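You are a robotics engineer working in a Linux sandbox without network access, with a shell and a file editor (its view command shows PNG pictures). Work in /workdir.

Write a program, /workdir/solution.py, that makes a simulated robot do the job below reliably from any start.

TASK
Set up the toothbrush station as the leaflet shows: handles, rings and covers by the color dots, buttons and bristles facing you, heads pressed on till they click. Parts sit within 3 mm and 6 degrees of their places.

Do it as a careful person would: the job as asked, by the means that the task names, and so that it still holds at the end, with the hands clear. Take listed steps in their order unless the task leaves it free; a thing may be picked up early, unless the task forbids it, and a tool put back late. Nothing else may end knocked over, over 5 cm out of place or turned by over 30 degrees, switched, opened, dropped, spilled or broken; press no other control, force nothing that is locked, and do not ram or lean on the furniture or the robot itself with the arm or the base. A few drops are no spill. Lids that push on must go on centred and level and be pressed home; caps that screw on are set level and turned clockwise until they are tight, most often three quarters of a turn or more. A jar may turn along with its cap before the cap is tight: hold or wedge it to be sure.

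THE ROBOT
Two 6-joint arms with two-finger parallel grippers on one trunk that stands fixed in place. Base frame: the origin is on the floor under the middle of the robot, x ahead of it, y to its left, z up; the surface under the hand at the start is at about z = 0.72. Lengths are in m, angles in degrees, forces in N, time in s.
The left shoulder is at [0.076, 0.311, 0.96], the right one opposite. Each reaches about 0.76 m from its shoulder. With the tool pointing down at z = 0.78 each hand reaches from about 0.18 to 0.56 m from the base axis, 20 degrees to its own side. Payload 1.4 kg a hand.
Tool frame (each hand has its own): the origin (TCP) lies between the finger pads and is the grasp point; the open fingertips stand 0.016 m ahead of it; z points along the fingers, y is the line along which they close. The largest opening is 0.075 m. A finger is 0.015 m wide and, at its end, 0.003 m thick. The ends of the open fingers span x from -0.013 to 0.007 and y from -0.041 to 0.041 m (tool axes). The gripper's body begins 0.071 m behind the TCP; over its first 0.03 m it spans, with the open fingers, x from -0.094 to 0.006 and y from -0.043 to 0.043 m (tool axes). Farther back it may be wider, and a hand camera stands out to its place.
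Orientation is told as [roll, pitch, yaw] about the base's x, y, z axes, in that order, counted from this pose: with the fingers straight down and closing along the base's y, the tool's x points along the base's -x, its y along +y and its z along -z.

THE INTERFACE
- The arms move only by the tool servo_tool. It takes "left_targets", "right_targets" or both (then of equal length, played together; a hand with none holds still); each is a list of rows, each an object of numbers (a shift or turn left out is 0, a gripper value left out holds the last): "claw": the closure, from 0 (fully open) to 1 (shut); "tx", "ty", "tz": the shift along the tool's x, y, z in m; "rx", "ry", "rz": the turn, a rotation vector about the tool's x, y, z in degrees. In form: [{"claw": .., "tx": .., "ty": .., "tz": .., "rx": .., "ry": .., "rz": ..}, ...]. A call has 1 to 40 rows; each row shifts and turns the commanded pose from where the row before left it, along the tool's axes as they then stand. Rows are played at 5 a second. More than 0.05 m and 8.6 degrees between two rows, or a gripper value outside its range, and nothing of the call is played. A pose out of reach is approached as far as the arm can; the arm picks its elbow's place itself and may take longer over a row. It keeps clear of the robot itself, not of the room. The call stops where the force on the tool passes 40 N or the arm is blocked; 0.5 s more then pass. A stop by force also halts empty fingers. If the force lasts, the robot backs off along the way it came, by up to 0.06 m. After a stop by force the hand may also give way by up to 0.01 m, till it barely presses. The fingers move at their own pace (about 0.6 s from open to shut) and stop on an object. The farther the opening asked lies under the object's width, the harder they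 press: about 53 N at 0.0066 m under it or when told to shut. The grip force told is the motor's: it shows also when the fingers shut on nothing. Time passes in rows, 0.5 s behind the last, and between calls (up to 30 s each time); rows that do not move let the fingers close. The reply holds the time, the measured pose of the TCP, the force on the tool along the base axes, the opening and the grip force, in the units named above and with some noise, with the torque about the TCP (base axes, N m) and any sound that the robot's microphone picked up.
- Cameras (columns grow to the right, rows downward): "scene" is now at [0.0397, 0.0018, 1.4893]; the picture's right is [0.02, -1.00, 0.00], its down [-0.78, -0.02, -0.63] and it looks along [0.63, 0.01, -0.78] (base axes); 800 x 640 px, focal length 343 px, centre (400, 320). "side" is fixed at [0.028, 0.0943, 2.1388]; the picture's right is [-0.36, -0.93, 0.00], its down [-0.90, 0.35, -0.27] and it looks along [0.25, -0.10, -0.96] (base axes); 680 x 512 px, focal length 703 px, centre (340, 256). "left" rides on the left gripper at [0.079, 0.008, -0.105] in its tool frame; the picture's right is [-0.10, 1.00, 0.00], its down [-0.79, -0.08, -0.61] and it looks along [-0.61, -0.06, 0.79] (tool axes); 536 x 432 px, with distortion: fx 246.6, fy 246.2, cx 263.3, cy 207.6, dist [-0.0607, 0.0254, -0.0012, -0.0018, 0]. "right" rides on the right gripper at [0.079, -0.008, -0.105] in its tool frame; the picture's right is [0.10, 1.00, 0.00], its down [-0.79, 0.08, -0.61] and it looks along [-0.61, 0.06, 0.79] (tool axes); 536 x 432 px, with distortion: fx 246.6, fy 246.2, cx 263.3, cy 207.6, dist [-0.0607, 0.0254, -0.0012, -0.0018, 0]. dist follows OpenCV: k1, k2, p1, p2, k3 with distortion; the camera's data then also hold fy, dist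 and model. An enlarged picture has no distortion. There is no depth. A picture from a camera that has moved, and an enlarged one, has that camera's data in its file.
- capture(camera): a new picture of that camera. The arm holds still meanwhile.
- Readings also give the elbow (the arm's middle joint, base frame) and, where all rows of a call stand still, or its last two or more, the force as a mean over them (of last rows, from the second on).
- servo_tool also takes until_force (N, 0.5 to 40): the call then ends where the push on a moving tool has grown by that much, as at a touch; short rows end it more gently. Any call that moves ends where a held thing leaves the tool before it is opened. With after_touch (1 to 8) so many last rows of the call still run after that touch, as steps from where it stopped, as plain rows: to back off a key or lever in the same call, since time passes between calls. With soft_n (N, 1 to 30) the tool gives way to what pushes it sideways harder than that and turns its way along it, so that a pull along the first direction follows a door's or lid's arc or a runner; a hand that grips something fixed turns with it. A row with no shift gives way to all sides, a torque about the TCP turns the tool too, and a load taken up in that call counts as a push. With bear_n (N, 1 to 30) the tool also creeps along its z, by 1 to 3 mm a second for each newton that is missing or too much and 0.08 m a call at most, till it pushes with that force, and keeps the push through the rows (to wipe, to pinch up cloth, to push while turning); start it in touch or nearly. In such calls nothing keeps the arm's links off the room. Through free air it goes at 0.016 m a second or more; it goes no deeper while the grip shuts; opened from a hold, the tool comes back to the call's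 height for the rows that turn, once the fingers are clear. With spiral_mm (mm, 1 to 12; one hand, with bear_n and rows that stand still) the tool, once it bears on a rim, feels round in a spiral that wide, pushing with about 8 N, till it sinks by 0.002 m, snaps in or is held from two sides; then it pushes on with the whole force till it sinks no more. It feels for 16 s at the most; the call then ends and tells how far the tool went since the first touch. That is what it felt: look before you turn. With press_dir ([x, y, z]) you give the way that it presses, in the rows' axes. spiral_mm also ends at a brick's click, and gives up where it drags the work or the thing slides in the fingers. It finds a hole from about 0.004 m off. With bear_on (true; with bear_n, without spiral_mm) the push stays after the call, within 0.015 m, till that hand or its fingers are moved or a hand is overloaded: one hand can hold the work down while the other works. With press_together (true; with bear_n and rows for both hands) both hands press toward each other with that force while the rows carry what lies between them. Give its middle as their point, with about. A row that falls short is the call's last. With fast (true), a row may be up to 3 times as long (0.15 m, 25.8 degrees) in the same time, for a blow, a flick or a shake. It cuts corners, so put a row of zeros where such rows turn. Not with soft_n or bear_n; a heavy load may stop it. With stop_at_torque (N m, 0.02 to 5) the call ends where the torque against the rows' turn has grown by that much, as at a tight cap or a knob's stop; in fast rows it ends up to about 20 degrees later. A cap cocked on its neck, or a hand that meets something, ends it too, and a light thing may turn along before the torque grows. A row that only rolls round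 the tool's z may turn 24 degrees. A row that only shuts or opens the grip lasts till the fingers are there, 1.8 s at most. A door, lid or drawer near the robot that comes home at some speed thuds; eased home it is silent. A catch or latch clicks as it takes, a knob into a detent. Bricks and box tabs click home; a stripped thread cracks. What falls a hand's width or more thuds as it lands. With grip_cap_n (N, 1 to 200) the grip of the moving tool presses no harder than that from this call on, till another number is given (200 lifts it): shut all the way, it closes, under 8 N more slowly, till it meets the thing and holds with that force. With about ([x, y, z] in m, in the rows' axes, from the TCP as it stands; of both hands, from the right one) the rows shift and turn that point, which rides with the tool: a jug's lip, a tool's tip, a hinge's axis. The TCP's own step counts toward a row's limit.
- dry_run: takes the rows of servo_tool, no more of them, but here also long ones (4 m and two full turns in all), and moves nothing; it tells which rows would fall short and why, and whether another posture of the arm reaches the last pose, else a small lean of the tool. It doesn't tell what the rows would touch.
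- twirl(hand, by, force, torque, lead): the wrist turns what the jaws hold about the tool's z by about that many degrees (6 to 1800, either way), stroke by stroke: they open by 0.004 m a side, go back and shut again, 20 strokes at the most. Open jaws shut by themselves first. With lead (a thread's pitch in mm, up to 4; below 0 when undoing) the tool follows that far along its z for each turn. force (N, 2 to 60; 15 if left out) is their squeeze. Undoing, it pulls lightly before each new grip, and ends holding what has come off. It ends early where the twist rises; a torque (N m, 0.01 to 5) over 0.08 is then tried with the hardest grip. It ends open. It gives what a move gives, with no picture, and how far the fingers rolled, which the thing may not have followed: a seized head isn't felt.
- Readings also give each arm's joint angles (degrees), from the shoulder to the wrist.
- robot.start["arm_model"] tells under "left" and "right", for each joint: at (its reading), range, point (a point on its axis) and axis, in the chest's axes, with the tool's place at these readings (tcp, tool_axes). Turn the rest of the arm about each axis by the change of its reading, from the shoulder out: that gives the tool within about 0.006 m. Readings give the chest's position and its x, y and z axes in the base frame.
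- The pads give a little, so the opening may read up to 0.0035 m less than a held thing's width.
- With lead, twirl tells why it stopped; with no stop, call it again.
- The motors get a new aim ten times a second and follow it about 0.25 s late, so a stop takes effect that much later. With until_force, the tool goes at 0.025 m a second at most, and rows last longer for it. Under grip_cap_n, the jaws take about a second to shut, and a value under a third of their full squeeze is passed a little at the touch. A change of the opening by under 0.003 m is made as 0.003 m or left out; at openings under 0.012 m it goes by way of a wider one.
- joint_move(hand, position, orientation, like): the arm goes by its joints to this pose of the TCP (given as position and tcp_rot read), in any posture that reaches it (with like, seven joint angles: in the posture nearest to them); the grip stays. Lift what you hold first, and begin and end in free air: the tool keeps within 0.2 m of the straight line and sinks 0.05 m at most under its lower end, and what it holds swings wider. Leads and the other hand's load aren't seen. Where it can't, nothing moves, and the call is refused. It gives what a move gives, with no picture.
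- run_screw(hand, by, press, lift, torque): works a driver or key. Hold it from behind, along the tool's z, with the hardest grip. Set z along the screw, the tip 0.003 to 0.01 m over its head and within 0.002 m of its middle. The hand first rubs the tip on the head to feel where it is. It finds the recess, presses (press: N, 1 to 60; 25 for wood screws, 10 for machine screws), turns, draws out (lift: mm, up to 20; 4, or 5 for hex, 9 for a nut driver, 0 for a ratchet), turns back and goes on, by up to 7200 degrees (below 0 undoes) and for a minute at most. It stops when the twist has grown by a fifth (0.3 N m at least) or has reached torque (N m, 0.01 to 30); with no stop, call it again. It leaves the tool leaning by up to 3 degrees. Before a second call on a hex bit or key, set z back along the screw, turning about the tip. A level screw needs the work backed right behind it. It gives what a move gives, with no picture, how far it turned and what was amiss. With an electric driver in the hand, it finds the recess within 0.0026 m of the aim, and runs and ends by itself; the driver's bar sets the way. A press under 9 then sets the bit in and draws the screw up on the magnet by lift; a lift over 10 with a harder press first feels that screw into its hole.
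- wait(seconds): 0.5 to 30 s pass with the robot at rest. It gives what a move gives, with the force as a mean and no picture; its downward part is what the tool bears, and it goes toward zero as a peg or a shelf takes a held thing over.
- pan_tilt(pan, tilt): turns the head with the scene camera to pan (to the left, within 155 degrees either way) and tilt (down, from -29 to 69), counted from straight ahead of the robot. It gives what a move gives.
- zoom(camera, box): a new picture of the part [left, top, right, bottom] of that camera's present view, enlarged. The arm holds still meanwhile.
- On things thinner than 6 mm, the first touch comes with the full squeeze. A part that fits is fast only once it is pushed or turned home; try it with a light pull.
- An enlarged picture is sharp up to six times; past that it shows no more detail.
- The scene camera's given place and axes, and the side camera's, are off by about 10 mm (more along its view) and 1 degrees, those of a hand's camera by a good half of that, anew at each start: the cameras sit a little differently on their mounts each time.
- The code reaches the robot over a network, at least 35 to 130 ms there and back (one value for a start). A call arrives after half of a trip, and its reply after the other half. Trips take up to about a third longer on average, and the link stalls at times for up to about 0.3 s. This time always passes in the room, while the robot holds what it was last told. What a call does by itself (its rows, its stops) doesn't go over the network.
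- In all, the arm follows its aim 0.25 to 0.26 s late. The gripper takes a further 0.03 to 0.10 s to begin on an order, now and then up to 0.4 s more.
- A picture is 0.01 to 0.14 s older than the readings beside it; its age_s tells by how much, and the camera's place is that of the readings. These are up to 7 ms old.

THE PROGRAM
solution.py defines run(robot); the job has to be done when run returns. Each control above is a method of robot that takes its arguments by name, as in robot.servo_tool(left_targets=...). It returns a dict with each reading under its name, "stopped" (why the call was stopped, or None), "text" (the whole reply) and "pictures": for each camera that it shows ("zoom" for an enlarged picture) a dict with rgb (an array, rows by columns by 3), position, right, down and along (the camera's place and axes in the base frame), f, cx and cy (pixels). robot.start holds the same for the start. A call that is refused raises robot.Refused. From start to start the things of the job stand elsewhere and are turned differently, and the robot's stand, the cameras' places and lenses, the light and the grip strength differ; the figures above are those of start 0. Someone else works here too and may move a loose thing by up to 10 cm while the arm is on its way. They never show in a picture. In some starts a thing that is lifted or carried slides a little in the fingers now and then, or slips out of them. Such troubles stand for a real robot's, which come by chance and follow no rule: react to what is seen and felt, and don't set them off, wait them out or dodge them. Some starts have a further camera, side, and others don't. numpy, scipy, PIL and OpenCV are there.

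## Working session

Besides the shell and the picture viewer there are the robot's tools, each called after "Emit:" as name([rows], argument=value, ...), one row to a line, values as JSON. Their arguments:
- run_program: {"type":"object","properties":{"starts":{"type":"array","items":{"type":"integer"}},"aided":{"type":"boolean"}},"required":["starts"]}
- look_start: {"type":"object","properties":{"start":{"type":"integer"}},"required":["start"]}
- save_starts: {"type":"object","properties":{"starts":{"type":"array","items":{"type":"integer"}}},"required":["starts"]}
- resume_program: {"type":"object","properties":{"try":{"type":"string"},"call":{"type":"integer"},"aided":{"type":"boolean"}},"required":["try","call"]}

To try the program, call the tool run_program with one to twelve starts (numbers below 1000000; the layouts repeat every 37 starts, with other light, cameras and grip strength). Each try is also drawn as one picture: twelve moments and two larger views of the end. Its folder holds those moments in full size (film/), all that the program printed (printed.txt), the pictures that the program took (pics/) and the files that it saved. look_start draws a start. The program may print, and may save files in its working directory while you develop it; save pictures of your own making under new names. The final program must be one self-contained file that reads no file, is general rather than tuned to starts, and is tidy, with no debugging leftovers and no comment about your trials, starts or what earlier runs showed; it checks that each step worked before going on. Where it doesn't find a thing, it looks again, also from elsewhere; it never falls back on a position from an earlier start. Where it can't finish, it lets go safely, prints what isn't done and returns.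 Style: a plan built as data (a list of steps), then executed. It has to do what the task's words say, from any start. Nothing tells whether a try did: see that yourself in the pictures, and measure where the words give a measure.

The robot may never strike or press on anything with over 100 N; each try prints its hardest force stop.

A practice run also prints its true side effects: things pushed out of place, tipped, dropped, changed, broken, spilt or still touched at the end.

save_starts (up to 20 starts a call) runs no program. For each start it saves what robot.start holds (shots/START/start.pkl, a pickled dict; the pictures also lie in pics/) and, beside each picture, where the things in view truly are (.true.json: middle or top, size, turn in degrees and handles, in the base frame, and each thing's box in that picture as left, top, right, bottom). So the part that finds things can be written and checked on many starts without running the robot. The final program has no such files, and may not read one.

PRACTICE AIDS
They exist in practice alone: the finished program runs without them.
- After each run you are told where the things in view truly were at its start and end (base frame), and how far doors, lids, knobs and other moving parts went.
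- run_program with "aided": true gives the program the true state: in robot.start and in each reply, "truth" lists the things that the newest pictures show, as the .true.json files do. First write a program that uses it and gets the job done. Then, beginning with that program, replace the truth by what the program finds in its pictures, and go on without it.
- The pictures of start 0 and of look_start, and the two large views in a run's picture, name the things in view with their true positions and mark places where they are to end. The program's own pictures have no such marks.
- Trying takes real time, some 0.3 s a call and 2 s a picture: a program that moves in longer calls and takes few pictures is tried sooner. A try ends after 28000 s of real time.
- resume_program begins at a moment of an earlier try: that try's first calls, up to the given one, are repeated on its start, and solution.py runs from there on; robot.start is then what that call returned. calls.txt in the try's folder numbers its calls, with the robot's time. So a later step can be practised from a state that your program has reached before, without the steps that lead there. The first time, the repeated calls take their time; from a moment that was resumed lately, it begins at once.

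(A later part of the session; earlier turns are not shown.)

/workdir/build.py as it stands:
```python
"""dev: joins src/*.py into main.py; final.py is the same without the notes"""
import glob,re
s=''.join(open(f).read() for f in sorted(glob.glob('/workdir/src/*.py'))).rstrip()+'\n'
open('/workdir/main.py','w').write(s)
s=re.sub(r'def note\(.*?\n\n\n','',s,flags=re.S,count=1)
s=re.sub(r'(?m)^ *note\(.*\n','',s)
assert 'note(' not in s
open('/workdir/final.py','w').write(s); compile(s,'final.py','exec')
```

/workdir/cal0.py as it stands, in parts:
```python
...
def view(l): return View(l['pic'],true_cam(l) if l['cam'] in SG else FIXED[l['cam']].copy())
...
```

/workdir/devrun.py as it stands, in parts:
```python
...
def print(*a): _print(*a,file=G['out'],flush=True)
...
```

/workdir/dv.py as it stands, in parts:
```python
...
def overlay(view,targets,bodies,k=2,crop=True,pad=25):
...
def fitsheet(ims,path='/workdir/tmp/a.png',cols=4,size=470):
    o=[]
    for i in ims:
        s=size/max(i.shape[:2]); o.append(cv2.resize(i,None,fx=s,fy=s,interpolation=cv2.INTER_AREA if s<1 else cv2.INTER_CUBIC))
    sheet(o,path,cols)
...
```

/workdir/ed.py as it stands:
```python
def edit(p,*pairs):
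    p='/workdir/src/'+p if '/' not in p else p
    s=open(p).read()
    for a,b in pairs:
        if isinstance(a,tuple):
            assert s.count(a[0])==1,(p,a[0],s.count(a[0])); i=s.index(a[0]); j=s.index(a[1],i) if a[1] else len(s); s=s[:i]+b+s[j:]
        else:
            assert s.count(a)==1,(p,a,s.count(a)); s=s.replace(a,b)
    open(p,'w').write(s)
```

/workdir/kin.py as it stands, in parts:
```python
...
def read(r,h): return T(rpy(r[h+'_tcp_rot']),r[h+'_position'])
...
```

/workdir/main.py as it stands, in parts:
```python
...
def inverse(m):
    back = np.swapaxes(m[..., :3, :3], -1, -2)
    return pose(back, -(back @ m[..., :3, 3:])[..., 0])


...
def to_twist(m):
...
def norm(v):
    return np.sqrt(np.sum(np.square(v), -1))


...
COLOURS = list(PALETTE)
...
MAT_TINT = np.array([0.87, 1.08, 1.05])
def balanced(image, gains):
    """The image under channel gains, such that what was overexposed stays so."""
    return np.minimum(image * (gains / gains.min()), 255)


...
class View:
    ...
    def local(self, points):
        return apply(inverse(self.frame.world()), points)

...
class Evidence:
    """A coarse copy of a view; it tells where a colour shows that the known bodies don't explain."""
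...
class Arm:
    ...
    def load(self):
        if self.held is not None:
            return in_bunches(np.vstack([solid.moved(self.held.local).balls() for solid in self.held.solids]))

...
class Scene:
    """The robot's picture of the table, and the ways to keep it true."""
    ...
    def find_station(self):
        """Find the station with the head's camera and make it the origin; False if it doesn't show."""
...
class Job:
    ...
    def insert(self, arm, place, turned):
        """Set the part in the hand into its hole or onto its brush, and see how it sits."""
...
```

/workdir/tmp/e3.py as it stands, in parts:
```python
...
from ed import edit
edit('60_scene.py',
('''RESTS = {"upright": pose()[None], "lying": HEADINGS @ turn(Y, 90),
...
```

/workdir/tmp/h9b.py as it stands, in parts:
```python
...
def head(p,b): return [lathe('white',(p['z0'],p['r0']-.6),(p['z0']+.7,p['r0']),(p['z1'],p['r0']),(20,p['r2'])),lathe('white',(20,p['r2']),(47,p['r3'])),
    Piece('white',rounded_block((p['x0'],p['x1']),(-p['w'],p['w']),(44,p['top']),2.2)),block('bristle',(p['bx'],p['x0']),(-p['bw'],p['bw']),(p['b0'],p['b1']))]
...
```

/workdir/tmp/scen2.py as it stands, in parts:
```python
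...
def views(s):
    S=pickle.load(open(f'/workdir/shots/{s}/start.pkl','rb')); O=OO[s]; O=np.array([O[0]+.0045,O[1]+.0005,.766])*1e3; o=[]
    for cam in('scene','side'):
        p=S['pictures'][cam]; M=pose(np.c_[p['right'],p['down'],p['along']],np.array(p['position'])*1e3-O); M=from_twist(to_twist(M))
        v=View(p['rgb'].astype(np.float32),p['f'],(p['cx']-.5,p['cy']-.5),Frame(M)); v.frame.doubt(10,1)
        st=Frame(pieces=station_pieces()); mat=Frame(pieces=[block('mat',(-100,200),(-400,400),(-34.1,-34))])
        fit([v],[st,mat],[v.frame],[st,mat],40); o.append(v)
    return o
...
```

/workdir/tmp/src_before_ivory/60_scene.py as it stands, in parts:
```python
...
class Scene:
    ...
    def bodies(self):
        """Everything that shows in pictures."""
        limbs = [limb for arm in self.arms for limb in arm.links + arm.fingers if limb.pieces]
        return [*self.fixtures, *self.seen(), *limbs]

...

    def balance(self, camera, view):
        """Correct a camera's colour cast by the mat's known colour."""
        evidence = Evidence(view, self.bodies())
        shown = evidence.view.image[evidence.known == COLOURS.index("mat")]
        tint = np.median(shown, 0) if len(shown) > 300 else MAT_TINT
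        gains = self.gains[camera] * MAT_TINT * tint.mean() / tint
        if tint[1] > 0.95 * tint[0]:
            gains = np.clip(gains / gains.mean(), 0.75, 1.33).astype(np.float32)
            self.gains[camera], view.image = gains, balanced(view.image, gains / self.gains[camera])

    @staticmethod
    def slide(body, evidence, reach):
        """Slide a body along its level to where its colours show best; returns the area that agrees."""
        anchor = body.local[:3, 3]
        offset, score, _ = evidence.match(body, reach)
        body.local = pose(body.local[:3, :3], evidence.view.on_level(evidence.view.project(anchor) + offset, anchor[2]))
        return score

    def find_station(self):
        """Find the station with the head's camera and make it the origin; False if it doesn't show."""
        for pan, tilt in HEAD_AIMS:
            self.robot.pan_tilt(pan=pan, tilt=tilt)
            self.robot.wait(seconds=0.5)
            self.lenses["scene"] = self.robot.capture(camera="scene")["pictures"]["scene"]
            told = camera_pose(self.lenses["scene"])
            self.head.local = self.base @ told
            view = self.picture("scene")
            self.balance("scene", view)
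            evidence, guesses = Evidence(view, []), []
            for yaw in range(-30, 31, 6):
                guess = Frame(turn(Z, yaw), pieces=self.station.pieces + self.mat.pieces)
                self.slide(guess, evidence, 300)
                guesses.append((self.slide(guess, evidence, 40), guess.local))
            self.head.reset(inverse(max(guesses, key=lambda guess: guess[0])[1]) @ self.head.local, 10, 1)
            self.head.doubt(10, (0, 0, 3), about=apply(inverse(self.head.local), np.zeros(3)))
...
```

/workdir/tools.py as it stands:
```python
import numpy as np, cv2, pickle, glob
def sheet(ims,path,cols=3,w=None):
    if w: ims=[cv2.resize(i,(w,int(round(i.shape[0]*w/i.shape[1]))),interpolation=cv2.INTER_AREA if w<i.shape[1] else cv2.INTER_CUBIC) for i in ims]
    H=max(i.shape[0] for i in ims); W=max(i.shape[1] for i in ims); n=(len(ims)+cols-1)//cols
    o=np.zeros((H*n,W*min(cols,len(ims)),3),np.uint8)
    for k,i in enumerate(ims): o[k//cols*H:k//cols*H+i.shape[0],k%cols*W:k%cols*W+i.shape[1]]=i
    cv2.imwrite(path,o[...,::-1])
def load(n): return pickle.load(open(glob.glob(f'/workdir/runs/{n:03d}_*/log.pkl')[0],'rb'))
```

Emit:
run_program(starts=[20,21,22,23,24,25], aided=true)

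```text
start 20: the program ran to its end; ended at 1220 s after 958 calls; force stops 0; side effects: none; picture: runs/027_start20/film.png
truly, at the start (base frame, m): blue toothbrush handle middle [0.35, -0.144, 0.745], turned -90.0 degrees; blue name ring middle [0.529, 0.31, 0.743], turned -90.0 degrees; blue bristle cover middle [0.545, -0.189, 0.747], turned -90.0 degrees; green toothbrush handle middle [0.351, 0.471, 0.745], turned -90.0 degrees; green name ring middle [0.529, -0.102, 0.743], turned -90.0 degrees; green bristle cover middle [0.467, 0.425, 0.747], turned -90.0 degrees; pink toothbrush handle middle [0.351, 0.406, 0.745], turned -90.0 degrees; pink name ring middle [0.529, -0.05, 0.743], turned -90.0 degrees; pink bristle cover middle [0.537, 0.57, 0.732], turned 4.0 degrees; yellow toothbrush handle middle [0.35, -0.211, 0.745], turned -90.0 degrees; yellow name ring middle [0.529, 0.362, 0.743], turned -90.0 degrees; yellow bristle cover middle [0.479, -0.166, 0.747], turned -172.0 degrees; small toothpaste tube middle [0.276, 0.353, 0.781], turned -105.0 degrees; purple floss case middle [0.465, 0.157, 0.757], turned -106.0 degrees; red sand timer middle [0.455, 0.235, 0.767], turned 87.0 degrees; teal rinse cup middle [0.474, 0.076, 0.756], turned -93.0 degrees
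truly, at the end (base frame, m): blue toothbrush handle middle [0.387, 0.223, 0.813], turned -91.0 degrees; blue name ring middle [0.387, 0.223, 0.865], turned -105.0 degrees; blue bristle cover middle [0.387, 0.223, 0.923], turned -29.0 degrees; green toothbrush handle middle [0.387, 0.161, 0.813], turned -89.0 degrees; green name ring middle [0.387, 0.161, 0.865], turned -53.0 degrees; green bristle cover middle [0.387, 0.16, 0.923], turned -103.0 degrees; pink toothbrush handle middle [0.387, 0.099, 0.813], turned -89.0 degrees; pink name ring middle [0.387, 0.099, 0.865], turned -44.0 degrees; pink bristle cover middle [0.387, 0.098, 0.923], turned -11.0 degrees; yellow toothbrush handle middle [0.387, 0.037, 0.813], turned -89.0 degrees; yellow name ring middle [0.387, 0.037, 0.865], turned -168.0 degrees; yellow bristle cover middle [0.387, 0.037, 0.923], turned -126.0 degrees; small toothpaste tube middle [0.321, 0.225, 0.789], turned 91.0 degrees; purple floss case middle [0.321, 0.159, 0.765], turned 89.0 degrees; red sand timer middle [0.321, 0.096, 0.775], turned 103.0 degrees; teal rinse cup middle [0.321, 0.037, 0.764], turned -123.0 degrees
The station is set up.

start 21: the program ran to its end; ended at 1107 s after 942 calls; force stops 0; side effects: none; picture: runs/027_start21/film.png
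truly, at the start (base frame, m): blue toothbrush handle middle [0.4, -0.294, 0.745], turned -90.0 degrees; blue name ring middle [0.579, 0.16, 0.743], turned -90.0 degrees; blue bristle cover middle [0.589, -0.394, 0.747], turned -58.0 degrees; green toothbrush handle middle [0.401, 0.321, 0.745], turned -90.0 degrees; green name ring middle [0.579, -0.252, 0.743], turned -90.0 degrees; green bristle cover middle [0.517, 0.275, 0.747], turned -90.0 degrees; pink toothbrush handle middle [0.401, 0.256, 0.745], turned -90.0 degrees; pink name ring middle [0.579, -0.2, 0.743], turned -90.0 degrees; pink bristle cover middle [0.559, 0.378, 0.747], turned 120.0 degrees; yellow toothbrush handle middle [0.4, -0.36, 0.745], turned -90.0 degrees; yellow name ring middle [0.579, 0.212, 0.743], turned -90.0 degrees; yellow bristle cover middle [0.517, -0.315, 0.747], turned -90.0 degrees; small toothpaste tube middle [0.377, 0.156, 0.781], turned 12.0 degrees; purple floss case middle [0.532, 0.041, 0.757], turned 112.0 degrees; red sand timer middle [0.56, -0.077, 0.767], turned 127.0 degrees; teal rinse cup middle [0.415, -0.207, 0.756], turned -180.0 degrees
truly, at the end (base frame, m): blue toothbrush handle middle [0.436, 0.073, 0.813], turned -90.0 degrees; blue name ring middle [0.436, 0.073, 0.865], turned -106.0 degrees; blue bristle cover middle [0.437, 0.074, 0.923], turned 33.0 degrees; green toothbrush handle middle [0.437, 0.011, 0.813], turned -89.0 degrees; green name ring middle [0.437, 0.011, 0.865], turned -44.0 degrees; green bristle cover middle [0.436, 0.011, 0.922], turned -164.0 degrees; pink toothbrush handle middle [0.437, -0.051, 0.813], turned -90.0 degrees; pink name ring middle [0.437, -0.051, 0.865], turned -53.0 degrees; pink bristle cover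 middle [0.438, -0.052, 0.922], turned 58.0 degrees; yellow toothbrush handle middle [0.436, -0.113, 0.813], turned -89.0 degrees; yellow name ring middle [0.436, -0.113, 0.865], turned -107.0 degrees; yellow bristle cover middle [0.437, -0.113, 0.923], turned -19.0 degrees; small toothpaste tube middle [0.371, 0.075, 0.789], turned 90.0 degrees; purple floss case middle [0.371, 0.01, 0.765], turned -90.0 degrees; red sand timer middle [0.371, -0.054, 0.775], turned 82.0 degrees; teal rinse cup middle [0.371, -0.113, 0.764], turned -165.0 degrees
The station is set up.

start 22: the program ran to its end; ended at 1190 s after 1000 calls; force stops 0; side effects: none; picture: runs/027_start22/film.png
truly, at the start (base frame, m): blue toothbrush handle middle [0.4, -0.294, 0.745], turned -90.0 degrees; blue name ring middle [0.579, 0.16, 0.743], turned -90.0 degrees; blue bristle cover middle [0.593, -0.335, 0.747], turned 26.0 degrees; green toothbrush handle middle [0.4, 0.321, 0.745], turned -90.0 degrees; green name ring middle [0.579, -0.252, 0.743], turned -90.0 degrees; green bristle cover middle [0.517, 0.275, 0.747], turned -90.0 degrees; pink toothbrush handle middle [0.401, 0.256, 0.745], turned -90.0 degrees; pink name ring middle [0.579, -0.2, 0.743], turned -90.0 degrees; pink bristle cover middle [0.541, 0.349, 0.747], turned 104.0 degrees; yellow toothbrush handle middle [0.4, -0.36, 0.745], turned -90.0 degrees; yellow name ring middle [0.579, 0.212, 0.743], turned -90.0 degrees; yellow bristle cover middle [0.517, -0.315, 0.747], turned -90.0 degrees; small toothpaste tube middle [0.339, 0.151, 0.781], turned -45.0 degrees; purple floss case middle [0.518, 0.092, 0.757], turned -126.0 degrees; red sand timer middle [0.547, -0.079, 0.767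], turned 56.0 degrees; teal rinse cup middle [0.402, -0.206, 0.756], turned 171.0 degrees
truly, at the end (base frame, m): blue toothbrush handle middle [0.437, 0.074, 0.813], turned -90.0 degrees; blue name ring middle [0.437, 0.074, 0.865], turned -114.0 degrees; blue bristle cover middle [0.438, 0.073, 0.922], turned 80.0 degrees; green toothbrush handle middle [0.437, 0.011, 0.813], turned -90.0 degrees; green name ring middle [0.437, 0.011, 0.865], turned -52.0 degrees; green bristle cover middle [0.437, 0.01, 0.923], turned -166.0 degrees; pink toothbrush handle middle [0.437, -0.051, 0.813], turned -88.0 degrees; pink name ring middle [0.437, -0.051, 0.865], turned -43.0 degrees; pink bristle cover middle [0.437, -0.05, 0.922], turned 58.0 degrees; yellow toothbrush handle middle [0.437, -0.113, 0.813], turned -87.0 degrees; yellow name ring middle [0.437, -0.113, 0.865], turned -113.0 degrees; yellow bristle cover middle [0.438, -0.113, 0.923], turned -42.0 degrees; small toothpaste tube middle [0.371, 0.075, 0.789], turned -89.0 degrees; purple floss case middle [0.37, 0.011, 0.765], turned -90.0 degrees; red sand timer middle [0.371, -0.054, 0.775], turned -2.0 degrees; teal rinse cup middle [0.371, -0.113, 0.764], turned 154.0 degrees
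The station is set up.

start 23: the program ran to its end; ended at 1248 s after 1095 calls; force stops 0; side effects: none; picture: runs/027_start23/film.png
truly, at the start (base frame, m): blue toothbrush handle middle [0.4, -0.294, 0.745], turned -90.0 degrees; blue name ring middle [0.579, 0.16, 0.743], turned -90.0 degrees; blue bristle cover middle [0.572, -0.365, 0.747], turned -90.0 degrees; green toothbrush handle middle [0.4, 0.321, 0.745], turned -90.0 degrees; green name ring middle [0.579, -0.252, 0.743], turned -90.0 degrees; green bristle cover middle [0.56, 0.277, 0.747], turned -126.0 degrees; pink toothbrush handle middle [0.401, 0.256, 0.745], turned -90.0 degrees; pink name ring middle [0.579, -0.2, 0.743], turned -90.0 degrees; pink bristle cover middle [0.599, 0.338, 0.747], turned -25.0 degrees; yellow toothbrush handle middle [0.4, -0.36, 0.745], turned -90.0 degrees; yellow name ring middle [0.579, 0.212, 0.743], turned -90.0 degrees; yellow bristle cover middle [0.522, -0.342, 0.747], turned -4.0 degrees; small toothpaste tube middle [0.313, 0.176, 0.781], turned -134.0 degrees; purple floss case middle [0.522, 0.084, 0.757], turned 161.0 degrees; red sand timer middle [0.651, -0.283, 0.755], turned 74.0 degrees; teal rinse cup middle [0.379, -0.193, 0.756], turned -54.0 degrees
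truly, at the end (base frame, m): blue toothbrush handle middle [0.437, 0.073, 0.813], turned -90.0 degrees; blue name ring middle [0.438, 0.073, 0.865], turned -101.0 degrees; blue bristle cover middle [0.437, 0.073, 0.922], turned -31.0 degrees; green toothbrush handle middle [0.437, 0.011, 0.813], turned -89.0 degrees; green name ring middle [0.437, 0.011, 0.865], turned -48.0 degrees; green bristle cover middle [0.438, 0.011, 0.923], turned 160.0 degrees; pink toothbrush handle middle [0.437, -0.051, 0.813], turned -90.0 degrees; pink name ring middle [0.437, -0.051, 0.865], turned -90.0 degrees; pink bristle cover middle [0.438, -0.052, 0.923], turned -70.0 degrees; yellow toothbrush handle middle [0.437, -0.113, 0.813], turned -90.0 degrees; yellow name ring middle [0.438, -0.113, 0.865], turned -119.0 degrees; yellow bristle cover middle [0.437, -0.112, 0.923], turned 40.0 degrees; small toothpaste tube middle [0.371, 0.075, 0.789], turned -89.0 degrees; purple floss case middle [0.37, 0.011, 0.765], turned -90.0 degrees; red sand timer middle [0.371, -0.054, 0.775], turned 74.0 degrees; teal rinse cup middle [0.372, -0.113, 0.764], turned -85.0 degrees
The station is set up.

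start 24: the program ran to its end; ended at 23 s after 33 calls; force stops 0; side effects: none; picture: runs/027_start24/film.png
truly, at the start (base frame, m): blue toothbrush handle middle [0.4, -0.194, 0.745], turned -90.0 degrees; blue name ring middle [0.579, 0.26, 0.743], turned -90.0 degrees; blue bristle cover middle [0.57, -0.238, 0.747], turned 82.0 degrees; green toothbrush handle middle [0.401, 0.421, 0.745], turned -90.0 degrees; green name ring middle [0.579, -0.152, 0.743], turned -90.0 degrees; green bristle cover middle [0.533, 0.402, 0.747], turned 170.0 degrees; pink toothbrush handle middle [0.401, 0.356, 0.745], turned -90.0 degrees; pink name ring middle [0.579, -0.1, 0.743], turned -90.0 degrees; pink bristle cover middle [0.552, 0.504, 0.733], turned -12.0 degrees; yellow toothbrush handle middle [0.4, -0.261, 0.745], turned -90.0 degrees; yellow name ring middle [0.579, 0.312, 0.743], turned -90.0 degrees; yellow bristle cover middle [0.519, -0.194, 0.747], turned -114.0 degrees; small toothpaste tube middle [0.43, 0.295, 0.781], turned -149.0 degrees; purple floss case middle [0.593, 0.038, 0.757], turned -56.0 degrees; red sand timer middle [0.534, -0.058, 0.767], turned 171.0 degrees; teal rinse cup middle [0.529, 0.078, 0.756], turned -36.0 degrees
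truly, at the end (base frame, m): blue toothbrush handle middle [0.4, -0.194, 0.745], turned -90.0 degrees; blue name ring middle [0.579, 0.26, 0.743], turned -90.0 degrees; blue bristle cover middle [0.57, -0.238, 0.747], turned 82.0 degrees; green toothbrush handle middle [0.401, 0.421, 0.745], turned -90.0 degrees; green name ring middle [0.579, -0.152, 0.743], turned -90.0 degrees; green bristle cover middle [0.533, 0.402, 0.747], turned 170.0 degrees; pink toothbrush handle middle [0.401, 0.356, 0.745], turned -90.0 degrees; pink name ring middle [0.579, -0.1, 0.743], turned -90.0 degrees; pink bristle cover middle [0.552, 0.504, 0.733], turned -12.0 degrees; yellow toothbrush handle middle [0.4, -0.261, 0.745], turned -90.0 degrees; yellow name ring middle [0.579, 0.312, 0.743], turned -90.0 degrees; yellow bristle cover middle [0.519, -0.194, 0.747], turned -114.0 degrees; small toothpaste tube middle [0.43, 0.295, 0.781], turned -149.0 degrees; purple floss case middle [0.593, 0.038, 0.757], turned -56.0 degrees; red sand timer middle [0.534, -0.058, 0.767], turned 171.0 degrees; teal rinse cup middle [0.529, 0.078, 0.756], turned -36.0 degrees
Nothing is done: the station doesn't show.

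start 25: the program ran to its end; ended at 1174 s after 1001 calls; force stops 0; side effects: none; picture: runs/027_start25/film.png
truly, at the start (base frame, m): blue toothbrush handle middle [0.4, -0.294, 0.745], turned -90.0 degrees; blue name ring middle [0.579, 0.16, 0.743], turned -90.0 degrees; blue bristle cover middle [0.541, -0.385, 0.747], turned -22.0 degrees; green toothbrush handle middle [0.401, 0.321, 0.745], turned -90.0 degrees; green name ring middle [0.579, -0.252, 0.743], turned -90.0 degrees; green bristle cover middle [0.517, 0.3, 0.747], turned -91.0 degrees; pink toothbrush handle middle [0.401, 0.256, 0.745], turned -90.0 degrees; pink name ring middle [0.579, -0.2, 0.743], turned -90.0 degrees; pink bristle cover middle [0.6, 0.348, 0.747], turned 19.0 degrees; yellow toothbrush handle middle [0.4, -0.361, 0.745], turned -90.0 degrees; yellow name ring middle [0.579, 0.212, 0.743], turned -90.0 degrees; yellow bristle cover middle [0.517, -0.315, 0.747], turned -90.0 degrees; small toothpaste tube middle [0.423, 0.172, 0.781], turned 89.0 degrees; purple floss case middle [0.564, 0.063, 0.757], turned 120.0 degrees; red sand timer middle [0.43, -0.194, 0.767], turned -163.0 degrees; teal rinse cup middle [0.572, -0.046, 0.756], turned -56.0 degrees
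truly, at the end (base frame, m): blue toothbrush handle middle [0.437, 0.073, 0.813], turned -91.0 degrees; blue name ring middle [0.437, 0.073, 0.865], turned -90.0 degrees; blue bristle cover middle [0.437, 0.072, 0.922], turned 7.0 degrees; green toothbrush handle middle [0.437, 0.011, 0.813], turned -90.0 degrees; green name ring middle [0.437, 0.01, 0.865], turned -50.0 degrees; green bristle cover middle [0.437, 0.011, 0.923], turned -166.0 degrees; pink toothbrush handle middle [0.437, -0.052, 0.813], turned -89.0 degrees; pink name ring middle [0.437, -0.051, 0.865], turned -76.0 degrees; pink bristle cover middle [0.437, -0.052, 0.923], turned -41.0 degrees; yellow toothbrush handle middle [0.437, -0.113, 0.813], turned -90.0 degrees; yellow name ring middle [0.437, -0.113, 0.865], turned -116.0 degrees; yellow bristle cover middle [0.437, -0.113, 0.923], turned -45.0 degrees; small toothpaste tube middle [0.371, 0.075, 0.789], turned 89.0 degrees; purple floss case middle [0.371, 0.01, 0.765], turned -89.0 degrees; red sand timer middle [0.371, -0.054, 0.775], turned -164.0 degrees; teal rinse cup middle [0.371, -0.114, 0.764], turned -115.0 degrees
The station is set up.
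```

```bash
cd /workdir && python sm.py 027 && ls runs/027_start24 runs/027_start24/raw && cat runs/027_start24/log.txt | head && python -c "
import cv2,glob
from dv import *
fitsheet([cv2.imread(f)[...,::-1] for f in sorted(glob.glob('runs/027_start24/raw/*.jpg'))],cols=4,size=490)"
```

```text
== 027_start20
 HEADS green ? (handle 1.0; believed 0 2); blue ? (handle -1.0; believed 0 1); yellow ? (handle 1.0; believed -3 1); pink ? (handle 1.0; believed -3 2)
768 put floss 15.4 upright [-75 540 -42] 150
 FINAL ca:179 ha:-1 ha:1 ha:1 ha:1
 cpu 77 mem 176
== 027_start21
283 SURVEY yellow cover gone from [ 110. -295. -14.] at [ 61. -228. -14.] tilt 1
 HEADS pink ? (handle 0.0; believed -1 -1); blue ? (handle 0.0; believed 3 0); yellow ? (handle 1.0; believed 3 -0); green ? (handle 1.0; believed 4 0)
751 put floss 15.4 upright [0 540 -42] 135
 FINAL ca:0 ha:0 ha:1 ha:0 ha:1
 cpu 66 mem 174
== 027_start22
 HEADS pink ? (handle 0.0; believed -4 0); blue ? (handle 0.0; believed 3 0); green ? (handle 0.0; believed 2 0); yellow ? (handle 3.0; believed -3 2)
805 put floss 15.4 upright [75 540 -42] -150
952 SURVEY timer at [140. -59. 5.] tilt 0
 FINAL ca:0 ha:0 ha:0 ha:2 ha:3
 cpu 72 mem 187
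== 027_start23
 HEADS blue ? (handle 0.0; believed 1 1); yellow ? (handle 0.0; believed -3 -1); pink ? (handle 0.0; believed 2 -1); green ? (handle 1.0; believed 3 1)
812 TROUBLE the floss doesn't go in
 FINAL ca:0 ha:0 ha:1 ha:0 ha:0
 cpu 68 mem 173
== 027_start24
 FINAL ca:34 pinkcov/t90 ha:0/t90 ha:0/t90 ha:0/t90 ha:0/t90
 cpu 3 mem 170
== 027_start25
 HEADS blue ? (handle -1.0; believed 2 -1); green ? (handle 0.0; believed -1 -0); pink ? (handle 1.0; believed -2 0); yellow ? (handle 0.0; believed 1 
795 put floss 15.5 upright [-75 540 -42] 150
868 TROUBLE the tube has moved
870 SURVEY tube gone from [ 13. 180. 20.] at [ 16. 192. 20.] tilt 0
875 TROUBLE the tube has moved
 FINAL ca:1 ha:-1 ha:0 ha:1 ha:0
 cpu 72 mem 192
runs/027_start24:
calls.pkl
calls.txt
data.pkl
film
film.png
log.txt
looks.pkl
pics
printed.txt
raw
solution.py
start.pkl

runs/027_start24/raw:
0012.jpg
0013.jpg
0017.jpg
0018.jpg
0022.jpg
0023.jpg
0027.jpg
0028.jpg
0029.jpg
0030.jpg
0031.jpg
0032.jpg
0033.jpg
   3     1s travel left 28 40.0
   6     6s travel right 28 40.0
FINAL purple case z757 y34 t0; blue cover z747 y172 t0; green cover z747 y260 t0; pink cover z733 y78 t90; yellow cover z747 y-24 t0; teal cup z756 y54 t0; blue handle z745 y0 t90; green handle z745 y0 t90; pink handle z745 y0 t90; yellow handle z745 y0 t90; blue ring z743 y0 t0; green ring z743 y0 t0; pink ring z743 y0 t0; yellow ring z743 y0 t0; red timer z767 y261 t0; small tube z781 y-59 t0
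cpu 3 mem 170
```

View /workdir/tmp/a.png

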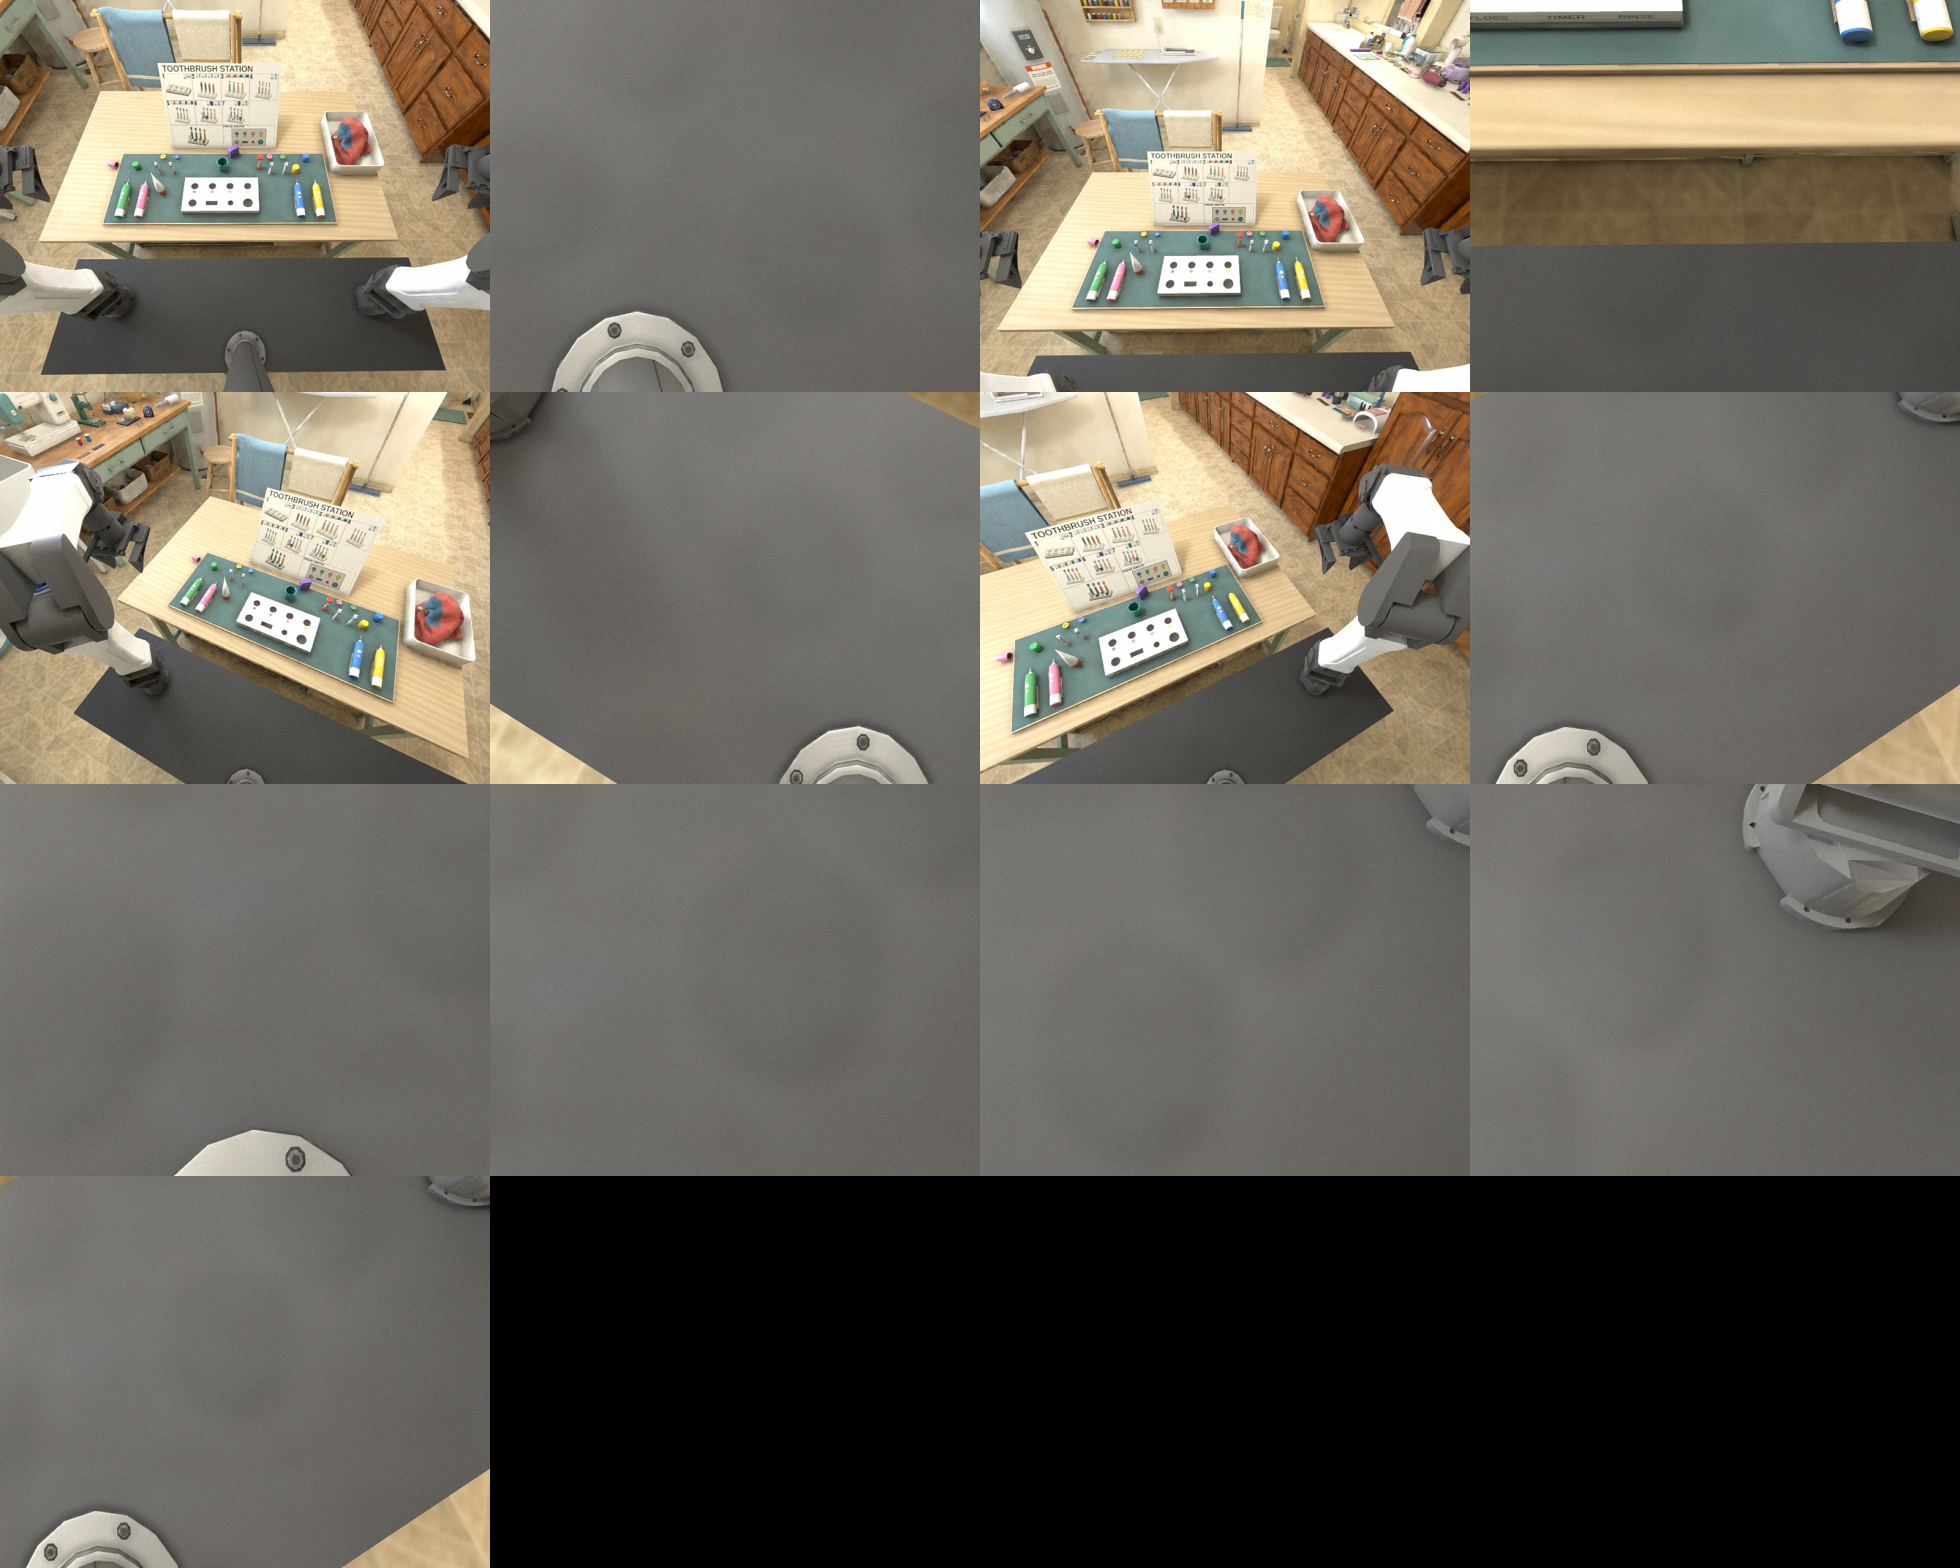

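```bash
cd /workdir && ls shots | sort -n | tr '\n' ' '; ls runs/027_start24/pics | head -20; cat runs/027_start24/calls.txt | sed -n 8,16p | cut -c1-200; cat > tmp/fst.py <<'E'
import sys,json; sys.path.insert(0,'/workdir')
from lk import *
import main as m
m.note=lambda *a:0
def first(d):
    calls=pickle.load(open(d+'/calls.pkl','rb')); n=[c[0] for c in calls if c[1]=='zoom'][0]
    im=cv2.imread(f'{d}/raw/{n:04d}.jpg')[...,::-1]
    js=sorted(glob.glob(d+'/pics/*scene.json')); return im,js,n
d='/workdir/runs/027_start24'; im,js,n=first(d); print(im.shape,js[:5],n); print(open(js[1]).read()[:600])
for name,(x,y) in dict(mat=(290,345),mat2=(450,340),plate=(400,480),station=(360,315),wood=(200,260)).items():
    c=np.median(im[y-4:y+4,x-4:x+4].reshape(-1,3),0); print(name,c,cv2.cvtColor(c[None,None].astype(np.float32),cv2.COLOR_RGB2HSV).ravel())
E
python tmp/fst.py
```

```text
0 1 2 3 4 5 6 7 8 9 10 11 000_left.json
000_left.png
000_right.json
000_right.png
000_scene.json
000_scene.png
000_side.json
000_side.png
001_left.json
001_left.png
002_right.json
002_right.png
013_scene.json
013_scene.png
014_zoom.json
014_zoom.png
015_zoom.json
015_zoom.png
018_scene.json
018_scene.png
8 9.8 s joint_move
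9 11.0 s pan_tilt
10 12.0 s wait
11 12.1 s capture
12 12.3 s zoom
13 12.8 s zoom
14 14.1 s pan_tilt
15 15.2 s wait
16 15.2 s capture
(640, 800, 3) ['/workdir/runs/027_start24/pics/000_scene.json', '/workdir/runs/027_start24/pics/013_scene.json', '/workdir/runs/027_start24/pics/018_scene.json', '/workdir/runs/027_start24/pics/023_scene.json', '/workdir/runs/027_start24/pics/028_scene.json'] 12
{"position": [0.0255, -0.0001, 1.4739], "right": [-0.0002, -1.0, 0.0], "down": [-0.8826, 0.0002, -0.4701], "along": [0.4701, -0.0001, -0.8826], "f": 379.3, "cx": 400.0, "cy": 320.0, "age_s": 0.092}
mat [118.  142.5 135. ] [161.63   0.17 142.5 ]
mat2 [114.5 139.  132. ] [162.86   0.18 139.  ]
plate [79. 78. 74.] [48.    0.06 79.  ]
station [255. 255. 254.] [ 60.   0. 255.]
wood [130.5 158.  153.5] [170.18   0.17 158.  ]
```

```bash
cd /workdir && cat > tmp/fst.py <<'E'
"""replay the first station search on the recorded pictures (the second, enlarged one is cut from the first)"""
import sys,json,os; sys.path.insert(0,'/workdir')
from lk import *
import main as m
m.note=lambda *a:0
class Fake:
    Refused=KeyError
    def __init__(s,d,cast=(1,1,1),which=0,tone=None):
        s.start=pickle.load(open('/workdir/shots/0/start.pkl','rb')); s.n=0; s.cast=np.array(cast)
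        js=[j for j in sorted(glob.glob(d+'/pics/*scene.json')) if '000_' not in j]; j=js[min(which,len(js)-1)]
        s.pic=json.load(open(j)); im=cv2.imread(j[:-4]+'png')[...,::-1]
        s.pic['rgb']=np.clip(im*s.cast,0,255).astype(np.uint8)
    def pan_tilt(s,**k): s.n+=1
    def wait(s,**k): pass
    def capture(s,camera): return {'pictures':{camera:s.pic if camera=='scene' else s.start['pictures'][camera]}}
    def zoom(s,camera,box):
        l,t,r,b=box; k=800/(r-l); M=np.array([[k,0,(.5-l)*k-.5],[0,k,(.5-t)*k-.5]])
        return {'pictures':{'zoom':dict(rgb=cv2.warpAffine(s.pic['rgb'],M,(800,640),flags=cv2.INTER_CUBIC),f=s.pic['f']*k,cx=(s.pic['cx']-l)*k,cy=(s.pic['cy']-t)*k)}}
def trial(d,cast=(1,1,1),which=0,verbose=False):
    R=Fake(d,cast,which); S=Scene(R); b=S.balance
    if verbose:
        def bal(c,v): b(c,v); print('  gains',S.gains[c]); ims.append(np.clip(v.image,0,255).astype(np.uint8))
        S.balance=bal
    ok=S.find_station(); return ok,R.n,to_twist(inverse(S.base)),S.gains['scene'],S
ims=[]
if __name__=='__main__':
    print(trial('/workdir/runs/027_start24',verbose=True)); fitsheet(ims[:2],cols=2,size=600)
E
python tmp/fst.py
```

```text
  gains [0.84 1.05 1.12]
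  gains [0.83 1.06 1.11]
  gains [0.83 1.05 1.12]
  gains [0.83 1.06 1.11]
  gains [0.83 1.05 1.12]
  gains [0.83 1.06 1.11]
  gains [0.83 1.05 1.12]
  gains [0.83 1.06 1.11]
(False, 4, array([350.,  -0., 762.,   0.,   0.,   0.]), array([0.83, 1.06, 1.11], dtype=float32), <main.Scene object at 0x7efdea90ae40>)
```

```bash
cd /workdir && python - <<'E'
from ed import edit
edit('60_scene.py',(('    def balance(self, camera, view):','    @staticmethod\n    def slide'),'''    def balance(self, camera, view):
        """Correct a camera's colour cast by the mat: the greenest of what shows where the mat is thought to be."""
        evidence = Evidence(view, self.bodies())
        shown = evidence.view.image[evidence.known == COLOURS.index("mat")] + 1
        if len(shown) < 300:
            return
        greenness = shown[:, 1] / shown[:, 0]
        tint = np.median(shown[greenness > np.percentile(greenness, 85) - 0.12], 0)
        if tint[1] > 0.95 * tint[0]:
            gains = self.gains[camera] * MAT_TINT / tint
            gains = np.clip(gains / gains.mean(), 0.75, 1.33).astype(np.float32)
            self.gains[camera], view.image = gains, balanced(view.image, gains / self.gains[camera])

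'''),('''            self.head.local = self.base @ told
''','''            self.head.local, self.gains["scene"] = self.base @ told, np.ones(3, np.float32)
'''))
E
python build.py; cat > tmp/fst2.py <<'E'
import sys; sys.path.insert(0,'/workdir/tmp')
from fst import *
rng=np.random.default_rng(1)
for w in range(4): print('24 aim',w,trial('/workdir/runs/027_start24',which=w)[:4])
for d in sorted(sum([glob.glob(f'/workdir/runs/{p}*') for p in sys.argv[1:]],[])):
    ok,n,b,g,S=trial(d); out=[]
    try: old=pickle.load(open(d+'/looks.pkl','rb'))[0]['state']['gains']['scene']
    except Exception: old=g*0
    for k in range(2):
        c=np.exp(rng.uniform(-.1,.1,3))*np.exp(rng.uniform(-.35,.15)); o=trial(d,c); out.append('ok' if o[0] and o[1]==1 and norm(o[2][:3]-b[:3])<15 and o[4].dots==S.dots else f'BAD {c.round(2)} {o[:4]}')
    print(d[-11:],ok,n,b[[0,1,5]].round(),g,(g-old).round(2),out,flush=True)
E
timeout 560 python tmp/fst2.py 018 019 024 025 026 027
```

```text
24 aim 0 (False, 4, array([350.,  -0., 762.,   0.,   0.,   0.]), array([0.99, 1.  , 1.02], dtype=float32))
24 aim 1 (False, 4, array([350.,  -0., 762.,   0.,   0.,   0.]), array([0.99, 0.99, 1.02], dtype=float32))
24 aim 2 (False, 4, array([350.,  -0., 762.,   0.,   0.,   0.]), array([0.99, 1.  , 1.02], dtype=float32))
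24 aim 3 (False, 4, array([350.,  -0., 762.,   0.,   0.,   0.]), array([0.99, 1.  , 1.02], dtype=float32))
/018_start1 True 1 [304. -22.  -0.] [0.95 0.99 1.05] [ 0.01  0.   -0.01] ['ok', 'ok']
018_start10 True 1 [321. -70.   0.] [0.95 0.99 1.06] [ 0.01  0.   -0.01] ['ok', 'ok']
/018_start2 True 1 [352. -21.   0.] [1.   0.99 1.01] [ 0.02 -0.   -0.01] ['ok', 'ok']
/018_start3 True 1 [349. -19.  -1.] [0.97 1.   1.03] [ 0.01 -0.   -0.01] ['ok', 'ok']
/018_start4 True 1 [414. -12.   1.] [0.95 0.99 1.06] [ 0.01  0.   -0.01] ['ok', 'ok']
/018_start5 True 1 [365.  52.   1.] [0.99 0.99 1.03] [ 0.01 -0.   -0.  ] ['ok', 'ok']
/018_start6 True 1 [395.  25.   0.] [0.98 1.01 1.01] [ 0.01  0.   -0.01] ['BAD [0.97 1.11 1.08] (False, 4, array([350.,  -0., 762.,   0.,   0.,   0.]), array([1.06, 0.95, 0.98], dtype=float32))', 'ok']
/018_start7 False 4 [350.  -0.   0.] [0.95 0.99 1.06] [ 0.01  0.   -0.01] ['BAD [0.96 0.96 0.96] (True, 1, array([366.27, -78.48, 746.61,   0.  ,   0.  ,  -0.88]), array([0.95, 0.99, 1.06], dtype=float32))', 'BAD [0.97 0.92 1.04] (True, 1, array([366.29, -79.63, 746.72,   0.  ,   0.  ,  -0.85]), array([0.95, 1.06, 0.99], dtype=float32))']
019_start10 True 1 [320. -71.   0.] [0.95 0.99 1.06] [0.95 0.99 1.06] ['ok', 'ok']
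019_start11 True 1 [369. -66.   0.] [0.99 0.99 1.02] [ 0.01 -0.   -0.01] ['ok', 'BAD [1.14 1.19 1.17] (False, 4, array([350.,  -0., 762.,   0.,   0.,   0.]), array([1.02, 0.96, 1.02], dtype=float32))']
019_start37 True 1 [421. -43.  -1.] [0.99 1.   1.01] [ 0.01  0.   -0.01] ['ok', 'ok']
019_start38 True 1 [312. -34.  -1.] [1.01 1.   0.99] [ 0.01  0.   -0.01] ['ok', 'ok']
019_start44 True 1 [349. -76.   0.] [0.96 1.   1.04] [0.96 1.   1.04] ['ok', 'ok']
/019_start5 True 1 [365.  53.   1.] [0.98 0.99 1.03] [0.98 0.99 1.03] ['ok', 'ok']
/019_start8 True 1 [419. -23.  -0.] [1.02 1.   0.99] [ 0.    0.   -0.01] ['ok', 'ok']
/019_start9 True 1 [403.  27.  -1.] [0.93 1.   1.07] [ 0.01 -0.   -0.01] ['ok', 'ok']
024_start10 True 1 [318. -71.   0.] [0.95 0.99 1.05] [ 0.01  0.   -0.01] ['ok', 'ok']
024_start12 True 1 [360. 128.   0.] [0.95 1.01 1.05] [ 0.01 -0.   -0.01] ['ok', 'ok']
024_start13 True 1 [468. -69.   0.] [0.99 0.99 1.02] [ 0.01 -0.   -0.01] ['BAD [1.04 1.1  0.99] (False, 4, array([350.,  -0., 762.,   0.,   0.,   0.]), array([0.99, 0.94, 1.07], dtype=float32))', 'ok']
024_start14 True 1 [417. 120.  -1.] [1.   1.02 0.97] [ 0.01 -0.   -0.01] ['ok', 'ok']
/024_start5 True 1 [363.  52.   1.] [0.98 0.99 1.03] [ 0.  0. -0.] ['ok', 'ok']
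/024_start8 True 1 [419. -23.  -0.] [1.02 1.   0.99] [ 0.    0.   -0.01] ['ok', 'ok']
025_start45 True 1 [414. -14.  -0.] [1.02 0.99 0.99] [1.02 0.99 0.99] ['ok', 'ok']
025_start50 True 1 [447. -67.   0.] [1.02 1.01 0.98] [1.02 1.01 0.98] ['ok', 'BAD [1.04 0.99 1.03] (False, 4, array([350.,  -0., 762.,   0.,   0.,   0.]), array([1.  , 1.04, 0.97], dtype=float32))']
026_start15 True 1 [301. -30.  -1.] [0.98 1.01 1.01] [ 0.01  0.   -0.01] ['ok', 'ok']
026_start16 True 1 [293. -67.  -1.] [0.97 1.01 1.02] [ 0.01 -0.   -0.01] ['ok', 'ok']
026_start17 True 1 [355. -37.  -1.] [0.96 0.99 1.05] [ 0.01 -0.   -0.01] ['BAD [1.21 1.09 1.05] (False, 4, array([350.,  -0., 762.,   0.,   0.,   0.]), array([0.88, 1.01, 1.11], dtype=float32))', 'ok']
026_start18 True 1 [413. -25.   0.] [1.   0.99 1.01] [ 0.01  0.   -0.01] ['ok', 'ok']
026_start19 True 1 [404. -28.  -1.] [1.   0.99 1.01] [ 0.01 -0.   -0.01] ['ok', 'ok']
026_start50 False 4 [350.  -0.   0.] [1.02 1.01 0.98] [ 0.01  0.   -0.01] ['BAD [1.04 1.15 1.15] (False, 4, array([350.,  -0., 762.,   0.,   0.,   0.]), array([1.09, 0.97, 0.94], dtype=float32))', 'BAD [0.74 0.76 0.78] (True, 1, array([450.88, -67.15, 760.16,   0.  ,   0.  ,   0.41]), array([1.05, 1.  , 0.95], dtype=float32))']
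027_start20 True 1 [355. 128.  -0.] [1.02 1.   0.98] [ 0.01 -0.   -0.01] ['ok', 'ok']
027_start21 True 1 [405. -30.   0.] [0.98 1.01 1.01] [ 0.01 -0.   -0.01] ['ok', 'ok']
027_start22 True 1 [399. -10.   1.] [0.96 0.99 1.05] [ 0.01 -0.   -0.01] ['ok', 'ok']
027_start23 True 1 [405. -19.  -0.] [1.04 0.99 0.98] [ 0.01 -0.   -0.01] ['ok', 'ok']
027_start24 False 4 [350.  -0.   0.] [0.99 1.   1.02] [0.99 1.   1.02] ['BAD [0.71 0.79 0.72] (False, 4, array([350.,  -0., 762.,   0.,   0.,   0.]), array([1.03, 0.93, 1.05], dtype=float32))', 'BAD [0.81 0.76 0.69] (False, 4, array([350.,  -0., 762.,   0.,   0.,   0.]), array([0.91, 0.98, 1.11], dtype=float32))']
027_start25 True 1 [402. -26.  -0.] [0.97 1.   1.03] [ 0.01 -0.   -0.01] ['ok', 'ok']
```

```bash
cd /workdir && cat > tmp/fst3.py <<'E'
import sys; sys.path.insert(0,'/workdir/tmp')
from fst import *
of=m.fit; ims=[]
def fit2(views,targets,free,bodies,reach=4):
    b=free[0].local.copy()
    if reach==30: ims.append(overlay(views[0],targets,bodies,k=2,crop=True))
    r=of(views,targets,free,bodies,reach); print('   fit',reach,[np.round(v,2).tolist() for v in r.values()],to_twist(inverse(b)@free[0].local).round(1))
    if reach in(30,5): ims.append(overlay(views[-1],targets,bodies,k=2,crop=True))
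    return r
m.fit=fit2; m.HEAD_AIMS=m.HEAD_AIMS[:1]
for d,c in (('027_start24',(1,1,1)),('018_start7',(1,1,1)),('026_start50',(1,1,1)),('024_start13',(1.04,1.1,.99))):
    print(d,trial('/workdir/runs/'+d,c)[:4])
fitsheet(ims,cols=3,size=640)
E
python tmp/fst3.py
```

```text
   fit 30 [[1.0, 1560.45], [0.56, 1906.94]] [-11.5  -4.9   4.1  -0.3   0.7   0.1]
   fit 5 [[0.53, 3124.07], [0.75, 2187.29]] [-4.5 -2.9 -0.9 -0.2  0.2  0. ]
027_start24 (False, 1, array([350.,  -0., 762.,   0.,   0.,   0.]), array([0.99, 1.  , 1.02], dtype=float32))
   fit 30 [[0.96, 1576.07], [0.63, 1900.27]] [-12.1   4.2 -19.2   0.3   0.6  -1.3]
   fit 5 [[0.6, 3152.54], [0.61, 2203.63]] [-0.  -0.6  0.1 -0.   0.   0. ]
018_start7 (False, 1, array([350.,  -0., 762.,   0.,   0.,   0.]), array([0.95, 0.99, 1.06], dtype=float32))
   fit 30 [[0.99, 1549.39], [0.59, 1909.52]] [ -9.1  24.7 -16.    1.7   0.5   0.1]
   fit 5 [[0.6, 3098.86], [0.58, 2223.74]] [-3.   0.7  0.4  0.   0.2 -0. ]
026_start50 (False, 1, array([350.,  -0., 762.,   0.,   0.,   0.]), array([1.02, 1.01, 0.98], dtype=float32))
   fit 30 [[1.0, 1546.47], [0.55, 1902.57]] [-14.2  10.7 -22.3   0.5   1.   -0. ]
   fit 5 [[0.53, 3091.49], [0.49, 2194.46]] [-1.6  3.4 -0.7  0.2  0.1  0.1]
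024_start13 (False, 1, array([350.,  -0., 762.,   0.,   0.,   0.]), array([0.99, 0.94, 1.08], dtype=float32))
```

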